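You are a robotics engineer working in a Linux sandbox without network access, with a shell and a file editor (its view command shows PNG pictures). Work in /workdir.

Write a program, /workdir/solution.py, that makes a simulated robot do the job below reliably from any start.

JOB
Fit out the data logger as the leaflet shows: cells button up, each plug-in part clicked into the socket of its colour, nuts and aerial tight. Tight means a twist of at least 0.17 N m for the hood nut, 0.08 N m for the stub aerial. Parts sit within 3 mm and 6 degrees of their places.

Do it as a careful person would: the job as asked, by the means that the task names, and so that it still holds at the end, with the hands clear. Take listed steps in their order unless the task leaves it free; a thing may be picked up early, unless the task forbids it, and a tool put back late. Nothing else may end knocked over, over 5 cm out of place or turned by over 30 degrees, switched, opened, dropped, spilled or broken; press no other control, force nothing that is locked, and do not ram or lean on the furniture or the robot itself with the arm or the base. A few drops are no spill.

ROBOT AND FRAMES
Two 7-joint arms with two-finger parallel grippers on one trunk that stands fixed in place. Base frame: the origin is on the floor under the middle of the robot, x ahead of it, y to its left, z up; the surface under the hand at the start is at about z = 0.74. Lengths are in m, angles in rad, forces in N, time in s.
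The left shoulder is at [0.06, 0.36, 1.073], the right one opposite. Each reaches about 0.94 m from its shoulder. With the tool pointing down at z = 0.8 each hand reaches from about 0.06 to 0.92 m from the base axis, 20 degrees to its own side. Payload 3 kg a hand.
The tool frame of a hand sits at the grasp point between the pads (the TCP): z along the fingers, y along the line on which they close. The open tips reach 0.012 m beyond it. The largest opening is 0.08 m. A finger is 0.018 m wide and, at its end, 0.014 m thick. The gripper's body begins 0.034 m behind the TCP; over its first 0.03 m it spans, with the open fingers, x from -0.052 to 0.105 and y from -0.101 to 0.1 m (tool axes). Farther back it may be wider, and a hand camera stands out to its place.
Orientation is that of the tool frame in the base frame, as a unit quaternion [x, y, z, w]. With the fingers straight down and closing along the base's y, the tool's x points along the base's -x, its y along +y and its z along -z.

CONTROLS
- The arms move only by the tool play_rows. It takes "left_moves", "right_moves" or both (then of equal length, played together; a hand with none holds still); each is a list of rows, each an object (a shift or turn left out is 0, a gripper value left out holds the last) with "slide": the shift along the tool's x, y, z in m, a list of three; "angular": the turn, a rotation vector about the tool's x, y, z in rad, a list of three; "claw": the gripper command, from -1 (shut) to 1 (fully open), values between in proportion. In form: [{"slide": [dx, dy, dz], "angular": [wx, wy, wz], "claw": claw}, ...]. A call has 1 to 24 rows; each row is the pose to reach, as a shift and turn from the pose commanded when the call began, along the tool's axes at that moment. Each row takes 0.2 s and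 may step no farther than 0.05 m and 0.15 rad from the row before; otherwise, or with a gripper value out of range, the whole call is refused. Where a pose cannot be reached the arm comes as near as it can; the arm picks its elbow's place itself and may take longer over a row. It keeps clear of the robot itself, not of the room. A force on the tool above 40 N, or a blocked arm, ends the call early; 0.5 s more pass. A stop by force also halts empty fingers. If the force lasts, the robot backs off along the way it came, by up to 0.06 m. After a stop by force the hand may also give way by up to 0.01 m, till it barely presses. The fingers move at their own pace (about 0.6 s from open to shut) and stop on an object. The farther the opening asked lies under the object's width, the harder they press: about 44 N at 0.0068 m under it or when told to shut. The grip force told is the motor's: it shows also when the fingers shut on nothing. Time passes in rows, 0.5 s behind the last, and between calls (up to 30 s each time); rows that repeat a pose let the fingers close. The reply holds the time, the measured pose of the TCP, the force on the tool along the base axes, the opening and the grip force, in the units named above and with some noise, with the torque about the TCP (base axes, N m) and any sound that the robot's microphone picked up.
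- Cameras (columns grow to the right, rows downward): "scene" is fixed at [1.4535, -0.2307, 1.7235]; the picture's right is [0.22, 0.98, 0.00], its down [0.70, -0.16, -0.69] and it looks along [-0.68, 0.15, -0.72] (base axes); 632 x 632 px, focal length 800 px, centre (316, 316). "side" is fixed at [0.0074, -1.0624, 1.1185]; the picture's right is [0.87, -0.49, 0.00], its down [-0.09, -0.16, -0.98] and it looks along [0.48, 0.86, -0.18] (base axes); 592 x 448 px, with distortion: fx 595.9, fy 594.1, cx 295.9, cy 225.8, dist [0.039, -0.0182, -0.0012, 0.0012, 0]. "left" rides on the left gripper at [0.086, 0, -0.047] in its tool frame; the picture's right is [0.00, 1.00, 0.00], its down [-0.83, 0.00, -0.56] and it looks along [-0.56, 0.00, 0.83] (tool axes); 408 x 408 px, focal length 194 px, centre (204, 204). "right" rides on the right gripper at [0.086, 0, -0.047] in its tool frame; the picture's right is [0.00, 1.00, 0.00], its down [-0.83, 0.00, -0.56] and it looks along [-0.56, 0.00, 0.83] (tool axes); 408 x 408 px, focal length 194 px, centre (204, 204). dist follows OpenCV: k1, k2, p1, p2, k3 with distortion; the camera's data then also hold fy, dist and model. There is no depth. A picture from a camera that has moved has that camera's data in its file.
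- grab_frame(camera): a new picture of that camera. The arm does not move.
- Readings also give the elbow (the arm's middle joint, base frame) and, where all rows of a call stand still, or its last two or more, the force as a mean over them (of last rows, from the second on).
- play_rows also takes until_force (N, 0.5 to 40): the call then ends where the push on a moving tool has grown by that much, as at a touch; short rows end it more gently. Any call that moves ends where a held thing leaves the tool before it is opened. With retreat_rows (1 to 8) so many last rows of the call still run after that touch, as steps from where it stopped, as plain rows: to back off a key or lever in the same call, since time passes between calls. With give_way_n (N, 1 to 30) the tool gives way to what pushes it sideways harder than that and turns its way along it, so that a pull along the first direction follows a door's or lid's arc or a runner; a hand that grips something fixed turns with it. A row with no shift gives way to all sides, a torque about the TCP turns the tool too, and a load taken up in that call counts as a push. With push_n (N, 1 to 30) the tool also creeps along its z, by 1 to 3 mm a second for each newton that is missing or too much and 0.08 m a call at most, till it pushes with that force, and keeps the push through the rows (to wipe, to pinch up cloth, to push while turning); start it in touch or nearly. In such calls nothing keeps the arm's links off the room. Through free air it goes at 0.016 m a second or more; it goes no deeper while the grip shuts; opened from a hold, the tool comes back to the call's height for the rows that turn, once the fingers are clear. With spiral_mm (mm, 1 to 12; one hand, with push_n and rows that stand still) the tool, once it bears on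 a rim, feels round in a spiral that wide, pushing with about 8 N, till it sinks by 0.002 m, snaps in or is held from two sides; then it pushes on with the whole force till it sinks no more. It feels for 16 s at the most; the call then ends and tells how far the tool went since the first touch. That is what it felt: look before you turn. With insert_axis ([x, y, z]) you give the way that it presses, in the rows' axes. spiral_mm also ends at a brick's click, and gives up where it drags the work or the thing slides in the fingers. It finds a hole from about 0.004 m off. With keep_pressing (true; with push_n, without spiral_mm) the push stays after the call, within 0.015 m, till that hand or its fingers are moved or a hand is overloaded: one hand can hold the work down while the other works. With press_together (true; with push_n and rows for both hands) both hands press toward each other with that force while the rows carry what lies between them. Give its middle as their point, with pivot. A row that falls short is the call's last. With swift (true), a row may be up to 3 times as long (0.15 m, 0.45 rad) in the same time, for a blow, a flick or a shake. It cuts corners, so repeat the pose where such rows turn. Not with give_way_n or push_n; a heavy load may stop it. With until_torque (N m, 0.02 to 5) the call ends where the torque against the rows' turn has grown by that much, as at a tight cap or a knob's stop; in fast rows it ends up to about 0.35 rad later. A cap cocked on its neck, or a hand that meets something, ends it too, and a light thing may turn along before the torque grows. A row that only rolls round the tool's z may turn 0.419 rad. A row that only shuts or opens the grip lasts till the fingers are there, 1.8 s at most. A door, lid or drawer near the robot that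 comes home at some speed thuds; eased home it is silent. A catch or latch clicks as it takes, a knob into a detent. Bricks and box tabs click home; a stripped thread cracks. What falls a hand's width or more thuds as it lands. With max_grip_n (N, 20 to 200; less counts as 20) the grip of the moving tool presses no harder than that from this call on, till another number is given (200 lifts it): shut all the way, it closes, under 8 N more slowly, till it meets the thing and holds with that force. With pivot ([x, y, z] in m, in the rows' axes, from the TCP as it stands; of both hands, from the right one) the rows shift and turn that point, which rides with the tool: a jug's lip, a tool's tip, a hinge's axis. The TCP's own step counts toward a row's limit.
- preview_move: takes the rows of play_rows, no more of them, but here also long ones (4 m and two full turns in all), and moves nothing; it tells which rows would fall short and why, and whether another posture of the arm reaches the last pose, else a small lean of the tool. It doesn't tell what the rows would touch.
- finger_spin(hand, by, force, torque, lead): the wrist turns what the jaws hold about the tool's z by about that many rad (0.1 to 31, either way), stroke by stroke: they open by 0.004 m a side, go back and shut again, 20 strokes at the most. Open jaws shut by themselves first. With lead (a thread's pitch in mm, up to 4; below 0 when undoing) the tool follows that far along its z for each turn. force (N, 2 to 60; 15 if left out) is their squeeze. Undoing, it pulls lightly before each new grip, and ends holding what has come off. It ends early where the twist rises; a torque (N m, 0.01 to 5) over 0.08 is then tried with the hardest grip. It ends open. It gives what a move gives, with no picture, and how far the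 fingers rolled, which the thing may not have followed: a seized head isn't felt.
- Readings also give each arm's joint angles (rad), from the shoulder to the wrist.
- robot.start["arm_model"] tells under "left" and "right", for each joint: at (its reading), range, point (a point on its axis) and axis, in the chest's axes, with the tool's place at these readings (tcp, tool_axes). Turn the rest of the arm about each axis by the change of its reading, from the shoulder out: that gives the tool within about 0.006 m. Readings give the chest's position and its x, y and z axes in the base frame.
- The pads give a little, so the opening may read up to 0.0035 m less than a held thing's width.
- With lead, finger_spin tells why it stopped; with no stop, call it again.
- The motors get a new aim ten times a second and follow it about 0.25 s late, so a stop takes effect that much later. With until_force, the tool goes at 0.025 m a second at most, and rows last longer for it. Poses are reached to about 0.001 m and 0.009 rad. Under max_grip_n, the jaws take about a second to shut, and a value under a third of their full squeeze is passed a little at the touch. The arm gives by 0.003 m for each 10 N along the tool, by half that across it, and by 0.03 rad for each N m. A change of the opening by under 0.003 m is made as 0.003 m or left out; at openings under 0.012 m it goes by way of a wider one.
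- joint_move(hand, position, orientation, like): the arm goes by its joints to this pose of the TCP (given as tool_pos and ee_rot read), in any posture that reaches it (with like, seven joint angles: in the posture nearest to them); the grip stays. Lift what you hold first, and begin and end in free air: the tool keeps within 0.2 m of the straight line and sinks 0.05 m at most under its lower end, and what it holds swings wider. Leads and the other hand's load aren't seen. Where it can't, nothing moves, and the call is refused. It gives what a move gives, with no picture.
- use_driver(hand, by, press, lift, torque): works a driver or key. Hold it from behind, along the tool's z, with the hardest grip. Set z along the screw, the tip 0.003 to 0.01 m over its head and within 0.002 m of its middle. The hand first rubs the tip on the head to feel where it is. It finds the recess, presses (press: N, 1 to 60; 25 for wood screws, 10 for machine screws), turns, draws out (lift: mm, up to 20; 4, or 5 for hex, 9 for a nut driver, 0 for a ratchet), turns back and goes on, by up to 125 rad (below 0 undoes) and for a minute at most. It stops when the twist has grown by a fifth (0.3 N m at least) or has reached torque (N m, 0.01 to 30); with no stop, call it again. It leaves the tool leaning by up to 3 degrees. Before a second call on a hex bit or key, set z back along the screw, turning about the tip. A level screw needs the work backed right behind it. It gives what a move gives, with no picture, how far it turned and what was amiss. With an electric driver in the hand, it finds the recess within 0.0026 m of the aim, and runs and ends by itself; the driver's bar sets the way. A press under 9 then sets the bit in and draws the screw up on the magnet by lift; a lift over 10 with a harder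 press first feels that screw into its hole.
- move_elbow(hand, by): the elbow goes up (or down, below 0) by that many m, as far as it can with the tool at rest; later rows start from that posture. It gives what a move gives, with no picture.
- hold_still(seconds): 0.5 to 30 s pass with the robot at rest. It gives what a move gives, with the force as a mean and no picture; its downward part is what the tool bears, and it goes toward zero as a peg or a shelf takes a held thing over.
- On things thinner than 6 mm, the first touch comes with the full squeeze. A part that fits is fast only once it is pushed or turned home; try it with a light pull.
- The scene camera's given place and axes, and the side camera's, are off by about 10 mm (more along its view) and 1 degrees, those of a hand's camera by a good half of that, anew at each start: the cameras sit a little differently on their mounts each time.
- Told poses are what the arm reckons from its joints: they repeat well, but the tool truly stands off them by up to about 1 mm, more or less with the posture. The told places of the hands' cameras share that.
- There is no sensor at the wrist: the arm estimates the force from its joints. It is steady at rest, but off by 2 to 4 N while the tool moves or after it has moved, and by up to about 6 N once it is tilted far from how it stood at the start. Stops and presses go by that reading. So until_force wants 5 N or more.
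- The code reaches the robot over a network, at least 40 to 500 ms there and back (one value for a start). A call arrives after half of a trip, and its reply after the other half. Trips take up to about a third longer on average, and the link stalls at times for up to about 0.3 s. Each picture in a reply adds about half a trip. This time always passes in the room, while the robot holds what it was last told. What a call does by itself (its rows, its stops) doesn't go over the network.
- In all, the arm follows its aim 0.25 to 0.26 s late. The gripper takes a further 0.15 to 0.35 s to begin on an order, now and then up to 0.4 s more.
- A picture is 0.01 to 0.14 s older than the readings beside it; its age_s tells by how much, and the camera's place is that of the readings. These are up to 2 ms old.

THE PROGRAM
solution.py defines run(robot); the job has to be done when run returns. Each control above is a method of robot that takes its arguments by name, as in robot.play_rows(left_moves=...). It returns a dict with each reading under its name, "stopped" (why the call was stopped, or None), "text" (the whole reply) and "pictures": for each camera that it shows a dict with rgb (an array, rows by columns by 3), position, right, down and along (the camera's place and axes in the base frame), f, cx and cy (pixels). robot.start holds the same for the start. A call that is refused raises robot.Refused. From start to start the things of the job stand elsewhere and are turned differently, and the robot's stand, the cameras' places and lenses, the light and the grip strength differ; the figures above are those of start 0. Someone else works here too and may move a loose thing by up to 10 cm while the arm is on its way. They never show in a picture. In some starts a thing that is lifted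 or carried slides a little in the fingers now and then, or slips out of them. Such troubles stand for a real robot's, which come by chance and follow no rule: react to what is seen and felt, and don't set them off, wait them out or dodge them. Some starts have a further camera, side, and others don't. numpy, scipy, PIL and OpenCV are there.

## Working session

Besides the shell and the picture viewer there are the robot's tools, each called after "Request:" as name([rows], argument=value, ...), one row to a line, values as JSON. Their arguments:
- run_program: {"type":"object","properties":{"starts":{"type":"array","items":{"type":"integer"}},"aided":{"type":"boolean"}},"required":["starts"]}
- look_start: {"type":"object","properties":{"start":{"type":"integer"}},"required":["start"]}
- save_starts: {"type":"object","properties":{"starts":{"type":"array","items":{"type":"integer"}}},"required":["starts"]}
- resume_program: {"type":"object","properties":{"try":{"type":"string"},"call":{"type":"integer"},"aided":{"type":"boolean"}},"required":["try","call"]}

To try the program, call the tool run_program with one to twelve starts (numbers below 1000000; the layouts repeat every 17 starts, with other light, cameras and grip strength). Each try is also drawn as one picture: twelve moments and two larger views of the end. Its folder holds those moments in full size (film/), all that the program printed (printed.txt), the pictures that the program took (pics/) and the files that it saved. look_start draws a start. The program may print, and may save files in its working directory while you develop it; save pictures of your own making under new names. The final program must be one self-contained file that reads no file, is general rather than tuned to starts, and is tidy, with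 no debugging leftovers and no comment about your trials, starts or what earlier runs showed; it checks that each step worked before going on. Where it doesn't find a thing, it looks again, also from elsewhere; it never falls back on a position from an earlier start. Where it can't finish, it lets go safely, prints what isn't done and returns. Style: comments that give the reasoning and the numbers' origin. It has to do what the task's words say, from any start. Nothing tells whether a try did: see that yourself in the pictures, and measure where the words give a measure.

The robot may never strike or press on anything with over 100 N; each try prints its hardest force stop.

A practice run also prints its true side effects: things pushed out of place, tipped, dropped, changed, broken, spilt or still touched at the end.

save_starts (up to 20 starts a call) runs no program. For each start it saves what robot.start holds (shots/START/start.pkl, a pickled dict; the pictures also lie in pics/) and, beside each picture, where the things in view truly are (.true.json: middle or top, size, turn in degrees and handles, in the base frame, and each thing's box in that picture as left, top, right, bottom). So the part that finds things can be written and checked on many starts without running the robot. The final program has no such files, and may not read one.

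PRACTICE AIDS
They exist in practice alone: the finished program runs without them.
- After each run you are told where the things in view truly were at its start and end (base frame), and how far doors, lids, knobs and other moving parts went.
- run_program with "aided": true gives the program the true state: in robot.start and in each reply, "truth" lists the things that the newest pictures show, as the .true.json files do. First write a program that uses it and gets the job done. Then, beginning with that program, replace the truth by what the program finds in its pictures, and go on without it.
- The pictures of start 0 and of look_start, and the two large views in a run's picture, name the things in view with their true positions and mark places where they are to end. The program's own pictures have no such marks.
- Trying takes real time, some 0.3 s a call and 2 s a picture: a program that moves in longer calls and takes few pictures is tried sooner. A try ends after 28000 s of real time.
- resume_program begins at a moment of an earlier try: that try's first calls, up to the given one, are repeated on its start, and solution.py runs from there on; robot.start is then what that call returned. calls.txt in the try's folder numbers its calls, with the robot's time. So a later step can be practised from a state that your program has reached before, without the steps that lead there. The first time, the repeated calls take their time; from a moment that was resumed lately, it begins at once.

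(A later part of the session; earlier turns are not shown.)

```bash
cd /workdir && cat src/j_job.py
```

```text
# ---------------------------------------------------------------- the job

# The twist to reach in N m: half as much again as asked for, since the wrist only estimates it.
TWISTS = {NUT: 0.25, AERIAL: 0.12}
# Push fits take up to about 25 N, and the force reads up to 6 N off; over 40 N the robot backs away.
FIRM = 32


class Seating:
    """A part that stands in its seat but is not known to be home, and how it got there."""

    def __init__(self, arm, seat, clicks):
        self.arm, self.part, self.seat, self.clicks = arm, arm.held, seat, clicks
        self.hand = seat @ inverse(arm.hold)
        self.felt_home = False


class Job(Workshop):
    """Carries out the steps."""

    def __init__(self, robot):
        super().__init__(robot)
        self.seating = None   # of the part that was fitted last, until it is confirmed
        self.doubted = None   # where a last look lately failed to see a part
        self.jolted = False   # whether a falling part may have hit the fitted ones

    @property
    def todo(self):
        return ([self.seating.part.step] if self.seating else []) + self.open_steps

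    def run(self):
        self.find_base()
        views = [view for arm in self.arms for view in self.calibrate(arm)]
        self.persist(partial(self.take_stock, views))
        self.persist(self.secure_board)
        while self.todo:
            self.persist(self.advance)

    def take_stock(self, views):
        """A part that doesn't show yet is looked for again when its turn comes."""
        self.survey(views)
        return True

    def persist(self, action):
        """Repeats an action until it is through, with a fresh look after every trouble."""
        shaken = False
        for _ in range(14):
            try:
                if shaken:
                    self.let_go()
                    self.seek_gone()
                    self.survey()
                    shaken = False
                if action():
                    return
            except Trouble as trouble:
                print(f"{self.todo[0].name}: {trouble}")
                self.gone += [trouble.gone] if trouble.gone else []
                self.jolted |= isinstance(trouble, Fall)
                shaken = True
        raise Trouble("too many attempts have failed")

    def let_go(self):
        for arm in self.arms:
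            if arm.held:
                self.park(arm)

    def clear_hands(self):
        """Puts down what is held and takes the hands out of the way, as far as that can be done."""
        for action in (self.let_go, *(partial(self.rest, arm) for arm in self.arms)):
            try:
                action()
            except Trouble as trouble:
                print(f"While clearing the hands: {trouble}")

    def seat_of(self, step):
        host = next((part for part in self.fitted if part.kind is step.host), self.base)
        return host, host.pose @ step.seat

    def candidates(self, kind):
        parts = [part for part in self.loose if part.kind is kind]
        if not parts:
            raise Trouble(f"no {kind.name} is to be seen")
        return parts

    def secure_board(self):
        """Brings the board nearer if, once the cells stand in the way, no hand could take it well."""
        board = self.candidates(BOARD)[0]
        *before, step = STEPS[:[step.kind for step in STEPS].index(BOARD) + 1]
        used = [part for part in self.loose if part.kind in (CELL, CANISTER, BOARD)]
        room = Room(self.kit, self.things(used) + [Part(s.kind, self.kit @ s.seat) for s in before])
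        plan = best_plan(self.arms, board, {"fit": 0}, room, self.kit @ step.seat)
        if plan.arm and (plan.grasp.cost < 3.5 or board.moves):
            return True
        self.fetch(board)
        return False

    def advance(self):
        """Works on the next step; tells whether its part is fitted now."""
        step = self.todo[0]
        if self.seating:
            self.drive_home(step)
        else:
            # What has fallen onto the logger is cleared away first.
            strays = [part for part in self.loose
                      if BASE.solids[0].gap(carry(inverse(self.kit), part.place) * (1, 1, 0)) < 10 * MM]
            if self.jolted and not any(part.kind is HOOD for part in strays):
                self.recheck()
            parts = strays[:1] or self.candidates(step.kind)
            part = parts[0] if len(parts) == 1 else min(parts, key=lambda part: self.plan(part, step).cost)
            arm = self.fetch(part, step if part.kind is step.kind and not self.jolted else None)
            if not arm:
                return False
            self.fit(arm, step)
        self.confirm(step)
        return True

    # ------------------------------------------------------------ taking parts

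    def plan(self, part, step, without=()):
        """The cheapest plan to fit a part in a step, or, failing that, to move it to a better place."""
        # Moving a part is a detour, and all the more so if it has not helped before.
        detour = 4 + 4 * part.moves if step else 0
        roles = {**({"fit": 0, "give": 0} if step else {}), "move": detour, "free": detour + 4}
        return best_plan(self.arms, part, roles, self.room([part, *without]), step and self.seat_of(step)[1])

    def in_the_way(self, part, step, cost):
        """The neighbour whose removal makes the part cheaper to get than that cost, if any."""
        def gap(other):
            return other.shape.gap(carry(inverse(other.pose), part.place)).item()

        near = sorted((other for other in self.loose
                       if other is not part and other.moves < 2 and gap(other) < 0.12), key=gap)[:6]
        efforts = [self.plan(other, None).cost + 4 + 4 * other.moves + 6 * other.kind.is_large for other in near]
        totals = [effort + self.plan(part, step, [other]).cost if effort < cost else np.inf
                  for effort, other in zip(efforts, near)]
        if min(totals, default=np.inf) < cost:
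            return near[np.argmin(totals)]
        # Where no single one helps, they go one by one.
        return next((other for effort, other in zip(efforts, near) if effort < cost == np.inf), None)

    def fetch(self, part, step=None):
        """Gives the arm that holds the part ready to fit; None where a part was only moved."""
        views, plan = self.size_up(part, step)
        neighbour = self.in_the_way(part, step, plan.cost) if plan.cost > 7 else None
        if neighbour:
            views, plan = self.size_up(neighbour, None)
        if not plan.arm:
            raise Trouble(f"no hand can get at the {part.name}")
        self.failures.append(plan.grasp.pose)
        self.pick(plan.arm, plan.grasp, views)
        self.failures.pop()
        if plan.role in ("move", "free"):
            self.park(plan.arm)
            return None
        return self.hand_over(plan.arm, step) if plan.role == "give" else plan.arm

    def size_up(self, part, step):
        views = self.inspect(part)
        if not views:
            raise Trouble(f"the {part.name} is not where it was", part)
        return views, self.plan(part, step)

    def pick(self, arm, grasp, views):
        part = grasp.part
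        on_part, before = inverse(part.pose) @ grasp.pose, part.pose
        self.travel(arm, shift(z=40 * MM) @ grasp.pose, grasp.opening)
        # A last look shows whether someone has moved the part, and this posture's own small error.
        last = self.look(arm)
        search = self.search([last], [part])
        if search.track(part, (2, 2, 0.4), (0.1, 0.1, 3)) > 0.05 and distance(part.pose, before) < 4 * MM:
            fit_edges(part, [*views, last], leeway((2, 2, 0.3), (0.1, 0.1, 3)), search.known, (1.5,))
        else:
            part.pose = before
            # A part that was found in the same place again is merely hard to see from here.
            if self.doubted is None or distance(self.doubted, before) > 3 * MM:
                self.doubted = before
                self.loose.remove(part)
                raise Trouble(f"the {part.name} seems to have moved", part)
        goal = part.pose @ on_part
        goal[2, 3] = grasp.pose[2, 3]
        # The arm's own error is the same along one line, so the second move takes it out.
        arm.move(shift(z=22 * MM) @ goal, speed=0.06)
        arm.feel_to(goal)
        self.close_on(arm, grasp)
        self.loose.remove(part)
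        arm.take(part, grasp.hold)
        if arm.move(shift(z=25 * MM) @ arm.pose, until_force=FIRM):
            arm.open(grasp.opening)
            raise Trouble(f"the {part.name} doesn't come free", part)

    def close_on(self, arm, grasp):
        arm.shut()
        width = arm.width
        if not -grasp.slack < width - grasp.width < 3 * MM:
            arm.open(grasp.opening)
            raise Trouble(f"the fingers closed to {width / MM:.0f} mm, not {grasp.width / MM:.0f} mm")

    def check_hold(self, arm, views, also=()):
        """Measures how the part sits in the fingers, where it may have slid or swivelled."""
        part, tool, hold = arm.held, arm.pose, arm.hold
        search = self.search(views, also=also)
        # A slight swivel is more likely an error of the picture: then only the shift is taken.
        for swivel in (3 if part.kind.is_large else 8, 0.3):
            part.pose = tool @ hold
            if search.track(part, (1.5, 0.2, 3), (0.3, swivel, 0.3), tool[:3, :3]) > presence(part.kind):
                arm.hold = inverse(tool) @ part.pose
            if np.linalg.norm(difference(arm.hold, hold)[3:]) > (1.5 if part.kind.is_large else 5) * DEG:
                break
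        part.pose = tool @ arm.hold

    def hand_over(self, giver, step):
        """Passes a part held by its foot to the other hand, which takes it by its head."""
        part, taker = giver.held, self.rig.other(giver)
        plan = handover(giver, part.kind, giver.hold, giver.width, self.seat_of(step)[1], self.room())
        if plan is None:
            raise Trouble(f"the {part.name} can't be handed over as it is held")
        grasp = plan.grasp
        self.travel(giver, plan.offer)
        ready = grasp.pose @ shift(z=-45 * MM)
        self.carry_over(taker, shift(y=taker.side * 0.09) @ ready, grasp.opening)
        taker.move(ready)
        try:
            views = [self.look(giver), self.look(taker)]
            self.check_hold(giver, views, [view.hand for view in views])
            goal = giver.pose @ giver.hold @ inverse(grasp.hold)
            if hands_gap(giver.width, inverse(giver.pose) @ goal, grasp.opening) < 1 * MM:
                raise Trouble(f"the {part.name} has slid too far to be handed over")
            taker.move(goal @ shift(z=-22 * MM), speed=0.06)
            taker.feel_to(goal)
            self.close_on(taker, grasp)
            giver.held = None
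            taker.take(part, grasp.hold)
            giver.open(giver.width + 18 * MM)
        finally:
            taker.move(taker.pose @ shift(z=-50 * MM), speed=0.1)
            giver.move(shift(y=giver.side * 0.1) @ giver.pose)
        return taker

    def park(self, arm):
        """Puts the held part down on a free place."""
        part = arm.held
        self.travel(arm, shift(z=30 * MM) @ parking(arm, self.kit, self.room()))
        self.check_hold(arm, [self.look(arm)])
        goal = parking(arm, self.kit, self.room())
        self.travel(arm, shift(z=12 * MM) @ goal)
        arm.move(shift(z=-3 * MM) @ goal, until_force=TOUCH)
        part.pose, part.moves = arm.pose @ arm.hold, part.moves + 1
        self.loose.append(part)
        arm.release()

    # ------------------------------------------------------------ fitting parts

    def fit(self, arm, step):
        """Brings the held part into its seat, pushes or turns it home and lets go."""
        part, clicks = arm.held, self.rig.clicks
        for _ in range(3):
            seat = self.aim(arm, step)
            if self.insert(arm, step, seat @ inverse(arm.hold)):
                break
            arm.withdraw()
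        else:
            raise Trouble(f"the {part.name} finds no way in")
        part.pose, part.step = seat, step
        self.seating, arm.held = Seating(arm, seat, clicks), None
        self.fitted.append(part)
        if part.kind in TWISTS:
            self.tighten(arm, TWISTS[part.kind])
        else:
            arm.release()

    def aim(self, arm, step):
        """Holds the part above its seat and looks at both; gives the seat as seen from there."""
        part, (host, seat) = arm.held, self.seat_of(step)
        _, seat = placing(arm, part.kind, arm.hold, arm.width, seat, self.room())
        if seat is None:
            raise Trouble(f"the hand has no room to fit the {part.name}")
        self.travel(arm, shift(z=step.entry + 16 * MM) @ seat @ inverse(arm.hold))
        view = self.look(arm)
        self.check_hold(arm, [view])
        # Seen from this very posture, the host is off by the same millimetre as the hand.
        seen = Thing(host.shape, host.pose)
        fit_edges(seen, [view], leeway((1, 1, 0.3), (0.05, 0.05, 0.4)), [part, *self.things([host])])
        return seen.pose @ inverse(host.pose) @ seat

    def insert(self, arm, step, goal):
        """Lowers the hand to the goal, feeling for the hole and pushing; tells whether the part is in."""
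        def depth():
            return step.entry - (arm.pose[2, 3] - goal[2, 3])

        clicks = self.rig.clicks
        arm.move(shift(z=step.entry + 6 * MM) @ goal, speed=0.04)
        arm.move(shift(z=-1 * MM) @ goal, speed=0.012, until_force=TOUCH)
        # On a rim the pads give by a millimetre at the first touch, and by two under a firm push.
        for on_rim, trust in ((1.3 * MM, 0.5), (2.5 * MM, 1), (2.5 * MM, 0)):
            if depth() < on_rim:
                arm.feel_round()
            if step.kind in TWISTS:
                if depth() > 2.5 * MM:
                    break
                continue
            if step.kind is not HOOD:
                # Feeling round drags the hand aside, so the hole lies between there and the aim.
                aside = (arm.pose - goal)[:2, 3] * (1 - trust)
                arm.push(shift(*aside) @ goal, 15 if step.kind is BOARD else FIRM)
            elif depth() < step.entry - 2 * MM:
                arm.jiggle()
            if self.rig.clicks > clicks or not step.clicks and depth() > step.entry - 2 * MM:
                return True
        return depth() > 2.5 * MM

    def tighten(self, arm, twist):
        """Turns a nut or the aerial until the twist rises, then tries it again in a harder grip."""
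        tight = False
        try:
            for _ in range(7):   # a call turns by some 16 rad, and a nut needs 38
                why = self.rig.call("finger_spin", hand=arm.name, by=1 if tight else 31,
                                    force=45 if tight else 28, torque=twist, lead=1.0)
                if tight and "torque asked" in why:
                    return
                if "no room" in why:
                    break
                tight = "torque asked" in why
                arm.unwind()
            raise Trouble("it doesn't get tight")
        finally:
            arm.release()

    def drive_home(self, step):
        """Works a part the rest of the way in where it stands; pulling it out could lift its host."""
        seating = self.seating
        arm, part = seating.arm, seating.part
        if part.kind in TWISTS:
            self.rest(arm)   # by that way the arm comes back in a fresh posture
            self.travel(arm, shift(z=30 * MM) @ seating.hand, 2 * part.shape.corners[:, 0].max() + 10 * MM)
            arm.feel_to(seating.hand)
            self.tighten(arm, TWISTS[part.kind])
            seating.felt_home = True
        else:
            top = carry(seating.seat, part.shape.corners[:, 2].max() * Z)
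            goal = hand_pose(top + FINGER_REACH * Z, lean_and_yaw(seating.hand)[1])
            self.travel(arm, shift(z=step.entry + 10 * MM) @ goal, 0)
            arm.move(goal, until_force=TOUCH)
            arm.push(goal, FIRM + 2)
            seating.felt_home = arm.pose[2, 3] < goal[2, 3] + 2.2 * MM
            arm.withdraw()

    def errors(self, part, seat, views):
        """Whether a part is off its seat, and whether it stands too high."""
        part.pose = seat
        quality = self.search(views, [part]).track(part, (1, 1, 5), 1 if part.kind.is_large else (2, 2, 1))
        *aside, above = part.place - seat[:3, 3]
        tilted = angle_between(part.pose[:3, 2], seat[:3, 2]) > 5 * DEG
        return quality < presence(part.kind) or np.hypot(*aside) > 3 * MM or tilted, above > 2.5 * MM

    def confirm(self, step):
        """Makes sure that the part is home: by its click, or else by looking."""
        seating = self.seating
        part, seat, large = seating.part, seating.seat, step.kind.is_large
        if not (step.clicks and self.rig.clicks > seating.clicks):
            views = [self.look(seating.arm)]
            # One view will do for a small part that looks right.
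            off, high = self.errors(part, seat, views)
            if large or off or high:
                off, high = self.errors(part, seat, views + self.look_round(part))
            if off or high and large:
                self.seating = None
                raise Trouble(f"the {part.name} is not in its place", self.fitted.pop())
            if (high or step.clicks) and not seating.felt_home:
                raise Trouble(f"the {part.name} is not home yet")
        part.pose = frame((*part.place[:2], seat[2, 3]), swing(part.pose[:3, 2], Z) @ part.pose[:3, :3])
        self.seating = None

    def recheck(self):
        """Makes sure that the parts which merely stand in their seats still do."""
        covered = any(part.kind is HOOD for part in self.fitted)
        for part in [part for part in self.fitted if part.kind in (CELL, CANISTER) and not covered]:
            seat = part.pose
            off, _ = self.errors(part, seat, self.look_round(part))
            part.pose = seat
            if off:
                self.fitted.remove(part)
                raise Trouble(f"the {part.name} has been knocked out of its seat", part)
        self.jolted = False


def run(robot):
    job = Job(robot)
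    try:
        job.run()
    except Trouble as trouble:
        print(f"Giving up, as {trouble}. Not done: {', '.join(step.name for step in job.todo)}.")
    finally:
        if job.base:
            job.clear_hands()
```

```bash
cd /workdir && cat src/a_maths.py src/b_solids.py src/c_kit.py
```

```text
import itertools
from contextlib import suppress
from functools import cached_property, lru_cache, partial

import cv2
import numpy as np
from scipy.spatial.transform import Rotation

MM = 0.001
DEG = np.pi / 180
X, Y, Z = np.eye(3)


# ---------------------------------------------------------------- rigid motions

def unit(v):
    return v / (np.linalg.norm(v, axis=-1, keepdims=True) + 1e-12)


def turn(vector):
    """Rotation matrix of a rotation vector."""
    return cv2.Rodrigues(np.asarray(vector, float))[0]


def turn_of(matrix):
    """Rotation vector of a rotation matrix."""
    return Rotation.from_matrix(matrix[:3, :3]).as_rotvec()


def frame(place=(0, 0, 0), axes=None):
    pose = np.eye(4)
    pose[:3, 3] = place
    if axes is not None:
        pose[:3, :3] = axes
    return pose


def shift(x=0.0, y=0.0, z=0.0):
    return frame((x, y, z))


def spin(vector):
    return frame(axes=turn(vector))


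def inverse(pose):
    return frame(-pose[:3, :3].T @ pose[:3, 3], pose[:3, :3].T)


def carry(pose, points):
    return np.asarray(points) @ pose[:3, :3].T + pose[:3, 3]


def nudged(pose, step):
    """The pose shifted by step[:3] and turned about its own origin by step[3:], in base axes."""
    return frame(pose[:3, 3] + step[:3], turn(step[3:]) @ pose[:3, :3])


def difference(goal, pose):
    """The step that nudges pose onto goal."""
    return np.r_[goal[:3, 3] - pose[:3, 3], turn_of(goal[:3, :3] @ pose[:3, :3].T)]


def distance(a, b):
    return np.linalg.norm(a[:3, 3] - b[:3, 3])


def angle_between(a, b):
    return np.arccos(np.clip(unit(a) @ unit(b), -1, 1))


def swing(a, b):
    """The least rotation that takes direction a to direction b."""
    return turn(unit(np.cross(a, b)) * angle_between(a, b))


def heading(v):
    return np.arctan2(v[1], v[0])


def wrapped(angle):
    return (angle + np.pi) % (2 * np.pi) - np.pi


# Fingers down, closing along the base's y, the hand camera on the robot's side.
DOWN = np.diag([-1.0, 1.0, -1.0])


def hand_pose(place, yaw=0.0, pitch=0.0):
    """A downward hand; positive pitch turns its camera toward looking straight down."""
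    return frame(place, turn(yaw * Z) @ turn(pitch * Y) @ DOWN)




# ---------------------------------------------------------------- solids and shapes

class Solid:
    """A convex piece between two outlines with equally many corners (given in mm).

    A mark is only the upper outline, such as the rim of a hole. A plain solid takes up room,
    but its edges are not looked for.
    """

    def __init__(self, lower, upper, colour, smooth=False, plain=False, mark=False):
        self.lower, self.upper = np.array(lower, float) * MM, np.array(upper, float) * MM
        self.colour, self.smooth, self.plain, self.mark = colour, smooth, plain, mark
        self.corners = np.vstack([self.lower, self.upper])
        self.middle = self.corners.mean(0)
        self.radius = np.linalg.norm(self.corners - self.middle, axis=1).max()
        along = np.roll(self.lower, -1, 0) - self.lower
        cap = np.cross(along[0], along[1])
        normals = unit(np.vstack([np.cross(along, self.upper - self.lower), cap, cap]))
        on_face = np.vstack([self.lower, self.lower[0], self.upper[0]])
        outward = np.sign(np.sum(normals * (on_face - self.middle), 1))
        self.normals = normals * outward[:, None]
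        self.offsets = np.sum(self.normals * on_face, 1)

    def edges(self):
        """Each edge as (from, to, one face, other face, only seen as a silhouette)."""
        n = len(self.lower)
        for i in range(n):
            j = (i + 1) % n
            yield self.upper[i], self.upper[j], i, n + 1, False
            if not self.mark:
                yield self.lower[i], self.lower[j], i, n, False
                yield self.lower[i], self.upper[i], i, (i - 1) % n, self.smooth

    def skin(self, spacing):
        """Points spread over the faces, each with its normal and the area it stands for."""
        n = len(self.lower)
        quads = [(self.lower[i], self.lower[(i + 1) % n], self.upper[i], self.upper[(i + 1) % n], i)
                 for i in range(n)]
        for face, rim in ((n, self.lower), (n + 1, self.upper)):
            hub = rim.mean(0)
            quads += ([(hub, hub, rim[i], rim[(i + 2) % n], face) for i in range(0, n, 2)]
                      if self.smooth else [(rim[0], rim[1], rim[3], rim[2], face)])
        for a, b, c, d, face in quads:
            for v in spread(np.linalg.norm(c - a), spacing):
                left, right = a + v * (c - a), b + v * (d - b)
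                across = spread(np.linalg.norm(right - left), spacing)
                count = len(across) * len(spread(np.linalg.norm(c - a), spacing))
                area = np.linalg.norm(np.cross(right - left, c - a)) / count
                for u in across:
                    yield np.r_[left + u * (right - left), self.normals[face], area]

    def gap(self, points):
        """How far the points lie outside (below 0: inside); a little short near corners."""
        return (points @ self.normals.T - self.offsets).max(-1)

    def hides(self, points, eye):
        """Which points lie behind or inside this solid, as seen from the eye."""
        height = points @ self.normals.T - self.offsets + 0.25 * MM
        rate = (eye - points) @ self.normals.T
        crossing = -height / np.where(abs(rate) < 1e-12, 1e-12, rate)
        enters = np.where(rate < 0, crossing, 0).max(1)
        leaves = np.where(rate >= 0, crossing, 1).min(1)
        return leaves > np.maximum(enters, 0)


def spread(length, spacing):
    """Fractions of a length, evenly spread and about that far apart."""
    count = max(1, round(length / spacing))
    return (np.arange(count) + 0.5) / count


def box(x, y, z, colour, at=(0, 0), foot=None, foot_at=None, **flags):
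    """A block x by y from z[0] up to z[1]; foot is its lower outline where that differs."""
    def outline(size, middle, height):
        return [(middle[0] + i * size[0] / 2, middle[1] + j * size[1] / 2, height)
                for i, j in ((-1, -1), (1, -1), (1, 1), (-1, 1))]
    return Solid(outline(foot or (x, y), foot_at or at, z[0]), outline((x, y), at, z[1]),
                 colour, **flags)


def rod(diameter, z, colour, at=(0, 0), foot=None, **flags):
    """An upright cylinder, or a cone where the foot's diameter differs."""
    angles = np.arange(20) * np.pi / 10

    def outline(d, height):
        r = d / 2 * 1.006  # a 20-sided outline then lies as much outside the circle as inside
        return np.c_[at[0] + r * np.cos(angles), at[1] + r * np.sin(angles), np.full(20, height)]
    return Solid(outline(foot or diameter, z[0]), outline(diameter, z[1]), colour,
                 smooth=True, **flags)


def sphere_directions(count):
    """Evenly spread directions, along a golden-angle spiral."""
    heights = 1 - 2 * (np.arange(count) + 0.5) / count
    angles, radii = np.arange(count) * np.pi * (3 - 5 ** 0.5), np.sqrt(1 - heights ** 2)
    return np.c_[radii * np.cos(angles), radii * np.sin(angles), heights]


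DIRECTIONS = sphere_directions(300)


class Shape:
    """A rigid thing made of solids, with points along its edges and over its skin."""

    def __init__(self, solids, spacing=3 * MM):
        self.solids, self.spacing = [s for s in solids if not s.mark], spacing
        self.corners = np.vstack([s.corners for s in self.solids])
        self.middle = (self.corners.min(0) + self.corners.max(0)) / 2
        self.radius = np.linalg.norm(self.corners - self.middle, axis=1).max()
        rows = [np.r_[a + t * (b - a), unit(b - a), solid.normals[one], solid.normals[other],
                      smooth, np.linalg.norm(b - a) / len(spread(np.linalg.norm(b - a), spacing / 2))]
                for solid in solids if not solid.plain
                for a, b, one, other, smooth in solid.edges()
                for t in spread(np.linalg.norm(b - a), spacing / 2)]
        rows = np.reshape(rows, (-1, 14))
        self.points, self.tangents, self.one, self.other = np.split(rows[:, :12], 4, axis=1)
        self.smooth, self.lengths = rows[:, 12] > 0, rows[:, 13]

    def gap(self, points):
        return np.min([s.gap(points) for s in self.solids], 0)

    def hides(self, points, eye):
        hidden = np.zeros(len(points), bool)
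        sight = unit(points - eye)
        for solid in self.solids:
            to_middle = solid.middle - eye
            near = to_middle @ to_middle - (sight @ to_middle) ** 2 < solid.radius ** 2
            if near.any():
                hidden[near] |= solid.hides(points[near], eye)
        return hidden

    def visible_edges(self, eye):
        """Indices of the edge points seen from the eye, and which of them are silhouette."""
        sight = eye - self.points
        one, other = np.sum(sight * self.one, 1) > 0, np.sum(sight * self.other, 1) > 0
        seen = np.flatnonzero(np.where(self.smooth, one != other, one | other))
        seen = seen[~self.hides(self.points[seen], eye)]
        return seen, (one != other)[seen]

    @cached_property
    def skin(self):
        """Outer surface: points, normals, areas and indices into COLOURS."""
        rows = np.array([np.r_[row, list(COLOURS).index(solid.colour)] for solid in self.solids
                         for row in solid.skin(self.spacing)])
        rows = rows[self.gap(rows[:, :3] + 0.1 * MM * rows[:, 3:6]) > 0]
        return rows[:, :3], rows[:, 3:6], rows[:, 6], rows[:, 7].astype(int)

    @cached_property
    def bulk(self):
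        """Enough points of the shape to tell where it touches down."""
        points = self.skin[0]
        return np.vstack([self.corners, points[::1 + len(points) // (300 if self.radius > 50 * MM else 20)]])

    @cached_property
    def aspects(self):
        """What shows from each of DIRECTIONS, so that many poses can be scored at once.

        Gives a sample of skin points and one of edge points, with the area and the length that
        each point of them stands for.
        """
        points, normals, areas, _ = self.skin
        count, aspects = 64, []
        for direction in DIRECTIONS:
            eye = self.middle + direction * max(0.15, 2 * self.radius)
            shown = np.maximum(np.sum(unit(eye - points) * normals, 1), 0) * areas
            shown[self.hides(points, eye)] = 0
            seen, outline = self.visible_edges(eye)
            # Edges between two faces of one colour are often too faint to count fully.
            lengths = np.zeros(len(self.points))
            lengths[seen] = self.lengths[seen] * np.where(outline, 1, 0.4) * np.linalg.norm(
                np.cross(self.tangents[seen], direction), axis=1)
            aspects.append((evenly(shown, count), shown.sum() / count,
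                            evenly(lengths, count), lengths.sum() / count))
        return [np.array(column) for column in zip(*aspects)]


def evenly(weights, count):
    """Picks so many indices, each as often as its weight deserves."""
    return np.searchsorted(np.cumsum(weights), (np.arange(count) + 0.5) / count * weights.sum())


# ---------------------------------------------------------------- the kit and the hand
# All sizes are in mm, measured in close-up pictures. The kit's frame lies on the mat under the
# middle of the base, x toward the leaflet. A part's z is its axis, upward when it is fitted.

CUPS = [(36, y) for y in (80, 40, 0, -40)]
RING = (36, -80)
STUDS = [(0, 111), (0, -111)]
MAT_THICKNESS = 10 * MM
TABLE_Z = 0.74   # "about", by the task; the fit of the base may move it a little

BASE = Shape(
    [box(144, 260, (0, 8), "white", plain=True)]
    + [box(14, 262, (0, 14), "white", (x, 0), plain=True) for x in (-73, 73)]
    + [box(160, 14, (0, 14), "white", (0, y), plain=True) for y in (-131, 131)]
    + [rod(33.8, (8, 22.8), "black", at) for at in CUPS]
    + [rod(27, (22, 22.8), "black", at, mark=True) for at in CUPS]
    + [rod(27.5, (8, 19), "orange", RING), rod(20.6, (18, 19), "orange", RING, mark=True)]
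    + [box(47.6, 9.6, (8, 19.2), "black", (-32, y)) for y in (-91, 0, 91)]
    + [rod(4, (19, 25), "silver", (-18, y), plain=True) for y in (-91, 91)]
    + [rod(12, (8, 69), "silver", at) for at in STUDS]
    + [rod(5.8, (69, 85.5), "silver", at) for at in STUDS], spacing=5 * MM)

# Empty holders for the plug-in parts.
HOLDERS = Shape([box(12.5, length, (0, 9), "silver", at) for at, length in (
    ((-75, -210), 17.4), ((-75, -255), 17.4), ((-75, -300), 20.4), ((-20, -210), 17.4),
    ((-20, -255), 14.4), ((-20, -300), 17.4), ((35, -255), 26.4))])
# The two bars on which the board lies at first.
RACK = Shape([box(44, 12, (0, 12), "silver", (147, y), plain=True) for y in (-60, 60)])
MAT = box(318, 718, (-10, 0), "mat", (35.5, 0))
TABLE = box(730, 1230, (-40, -10), "table", (-35, 75))
# The leaflet leans back by 30 degrees; slabs stand in for its slope.
LEAFLET = Shape([box(200, 430, (-10, top), "white", (313 + 0.577 * below, 0), plain=True)
                 for below, top in itertools.pairwise([*range(-10, 90, 4), *range(90, 271, 20)])])
# Other things lie on the table beyond the hood, so the hands keep 10 cm above it there.
ASIDE = box(810, 300, (-10, 90), "table", (-5, 550))
# So they do above the bench to the table's right, and they keep off the posts of the shelf.
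SURROUNDINGS = Shape([ASIDE, box(700, 500, (-10, 190), "table", (-655, -865)),
                      *(box(70, 70, (-10, 700), "table", (375, y)) for y in (-535, 675))])
# The shelf hangs 0.68 m above the table, and the wrist reaches up to 0.29 m above the TCP.
HIGHEST = TABLE_Z + 0.68 - 0.29 - 0.03

# Each socket's place along the board and its length, from the board's middle.
SOCKETS = {"red": (72, 17.4), "yellow": (49, 17.4), "white": (26, 17.4), "blue": (3, 17.4),
           "pink": (-19, 14.4), "black": (-42, 20.2), "silver": (-70, 26.3)}
SOCKET_X, SOCKET_TOP = -6, 11.2
CHIPS = [(-55.5, 12), (-9.5, 20), (30, 8), (60, 12)]
FINGER_REACH, FINGER_HALF = 12 * MM, 9 * MM


@lru_cache(maxsize=None)
def hand_shape(opening):
    """The hand in its tool frame, at an opening given in whole tenths of a millimetre."""
    solids = [box(42, 202, (-112, -34), "white", plain=True)]
    for side in (-1, 1):
        face = opening / 20
        solids += [box(18, 9, (-5, 10.3), "black", (0, side * (face + 4.7))),
                   box(18, 5, (-6, 12), "white", (0, side * (face + 11.6)), plain=True),
                   box(18, 6, (-24, -6), "white", (0, side * (face + 11.2)), foot=(22, 10),
                       foot_at=(0, side * (face + 21)), plain=True),
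                   box(22, 16, (-34, -24), "white", (0, side * (face + 18)), plain=True)]
    return Shape(solids)


# What its own camera can't see of the hand: a cable box, the camera, its bracket and the wrist.
HAND_BACK = Shape([box(26, 32, (-82, -45), "black", (-40, 0), plain=True),
                   box(38, 28, (-84, -45), "black", (95, 0), plain=True),
                   box(60, 12, (-98, -66), "black", (50, 0), plain=True),
                   box(96, 96, (-160, -112), "white", plain=True)])


class Kind:
    """A sort of loose part.

    Each of grips, foot and waists is a point of the part with the widths there along its x, y and
    z (0 where the pads may not close that way). A grip is where the TCP holds it to fit it. The
    foot is as far as a hand may cover it that passes it to the other. Waists will do to move it.
    It is recognised by its sign, which lies perch above the ground.
    """

    def __init__(self, name, solids, grips, foot=None, waists=None, rests=(), spacing=3 * MM,
                 sign=None, perch=0):
        self.name, self.shape = name, Shape(solids, spacing)
        self.sign, self.perch = Shape(sign) if sign else self.shape, perch * MM
        self.colour, self.body = (sign or solids)[0].colour, Shape(solids[:1], spacing)
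        self.is_round = all(solid.smooth for solid in solids)
        self.is_large = self.shape.radius > 50 * MM
        self.is_pale = self.colour in ("white", "silver")
        self.holds = {role: np.array(stations) * MM for role, stations in
                      dict(fit=grips, give=[foot] if foot else [], move=waists or grips).items()}
        self.rests = [np.eye(3)] + [turn(np.array(rest) * DEG) for rest in rests]

    def lean(self, up):
        """The angle from the nearest way of lying still, given "up" in the part's own axes."""
        if self.is_round:
            return np.min([abs(np.arccos(np.clip(up[..., 2], -1, 1)) - np.arccos(rest[2, 2]))
                           for rest in self.rests], 0)
        return np.arccos(np.clip(np.max([abs(up @ rest[2]) for rest in self.rests], 0), -1, 1))


def station(z, widths, at=(0, 0)):
    return (*at, z), (*widths, 0, 0)[:3]


def plug_in(name, colour, width, length, tongue="black"):
    """A plug or module: a body 12 mm thick on a tongue."""
    shoulder = TONGUE - length / 2
    solids = [box(width - 0.3, 11.6, (shoulder, length / 2), colour),
              box(width - 5, 6, (-length / 2, shoulder), tongue)]
    # The fingertips, 12 mm beyond the TCP, stay 3 mm above the socket.
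    return Kind(name, solids, [station(shoulder + 15, (0, 12))], station(shoulder - 1.5, (width - 5, 6)),
                [station(TONGUE / 2, (width, 12)), station(0, (0, 0, length))],
                rests=(ON_FACE, ON_SIDE, ON_HEAD))


TONGUE = 8.4
ON_FACE, ON_SIDE, ON_HEAD = (90, 0, 0), (0, 90, 0), (180, 0, 0)
PLUGS = [plug_in(f"{colour} plug", colour, 16, 25) for colour in ("blue", "white", "yellow", "red")]
MODULES = [plug_in("radio module", "silver", 25, 36), plug_in("memory module", "black", 19, 32),
           plug_in("fuse", "pink", 13, 22, tongue="gold")]
CELL = Kind("cell", [rod(26, (-25, 10.3), "purple"), rod(26, (10.3, 21.5), "white"),
                     rod(24, (21.5, 22.5), "white", foot=26), rod(8, (22.5, 25), "silver")],
            [station(21, (26,))], station(3, (26,)),
            [station(0, (26, 0, 50)), station(12, (26,)), station(-12, (26,))], rests=(ON_FACE, ON_HEAD))
CANISTER = Kind("desiccant canister", [rod(19.8, (-18, 9.7), "orange"), rod(20, (9.7, 17.6), "white")],
                [station(17, (20,))], station(0, (20,)),
                [station(0, (20, 0, 36)), station(8, (20,))], rests=(ON_FACE, ON_HEAD))
NUT = Kind("nut", [rod(14.6, (-10, -1), "black"), rod(25, (-1, 9.8), "black"),
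                   rod(6, (9, 9.8), "black", mark=True)],
           [station(10, (24,))], station(-2.5, (14.5,)),
           [station(4.5, (24,)), station(0, (0, 0, 20))], rests=(ON_FACE, ON_HEAD))
AERIAL = Kind("aerial", [rod(23, (-33, -19.5), "black"), rod(16, (-19.5, -16.5), "black", foot=23),
                         rod(11.8, (-16.5, 31), "black", foot=16),
                         rod(6, (31, 34), "black", foot=11.8, plain=True)],
              [station(19, (13,))], station(2.5, (15.5,)),
              [station(-5, (15.5,)), station(8, (14,)), station(-26, (23,)), station(0.5, (0, 0, 67))],
              rests=(ON_FACE, (96, 0, 0)))
# The board is held by any of its sockets.
BOARD = Kind("circuit board",
             [box(50.4, 194, (0, 2), "green")]
             + [box(12.5, length, (2, SOCKET_TOP), colour, (SOCKET_X, y))
                for colour, (y, length) in SOCKETS.items()]
             + [box(10, length, (2, 2.3), "black", (15, y), plain=True) for y, length in CHIPS]
             + [rod(5.7, (1, 2), "black", (14, y), mark=True) for y in (-91, 91)],
             [station(16, (12.5,), (SOCKET_X, y)) for y, _ in SOCKETS.values()], spacing=4 * MM)
# The hood is held by the block on it and known by that and the white round it, as its walls
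# are see-through and make poor edges.
HOOD_BLOCK = [box(24, 54.3, (65, 82.4), "black"), rod(7.5, (82.4, 92.4), "gold")]
HOOD = Kind("hood",
            [box(144, 260, (64, 65), "white", plain=True), box(144, 260, (0, 64), "clear", plain=True),
             box(144, 260, (64, 65), "white", mark=True)]
            + HOOD_BLOCK + [rod(7.8, (64, 65), "black", at, mark=True) for at in STUDS],
            [station(79.5, (25,))], spacing=6 * MM, perch=64,
            sign=HOOD_BLOCK + [box(48, 78, (64, 65), "white", plain=True)])
```

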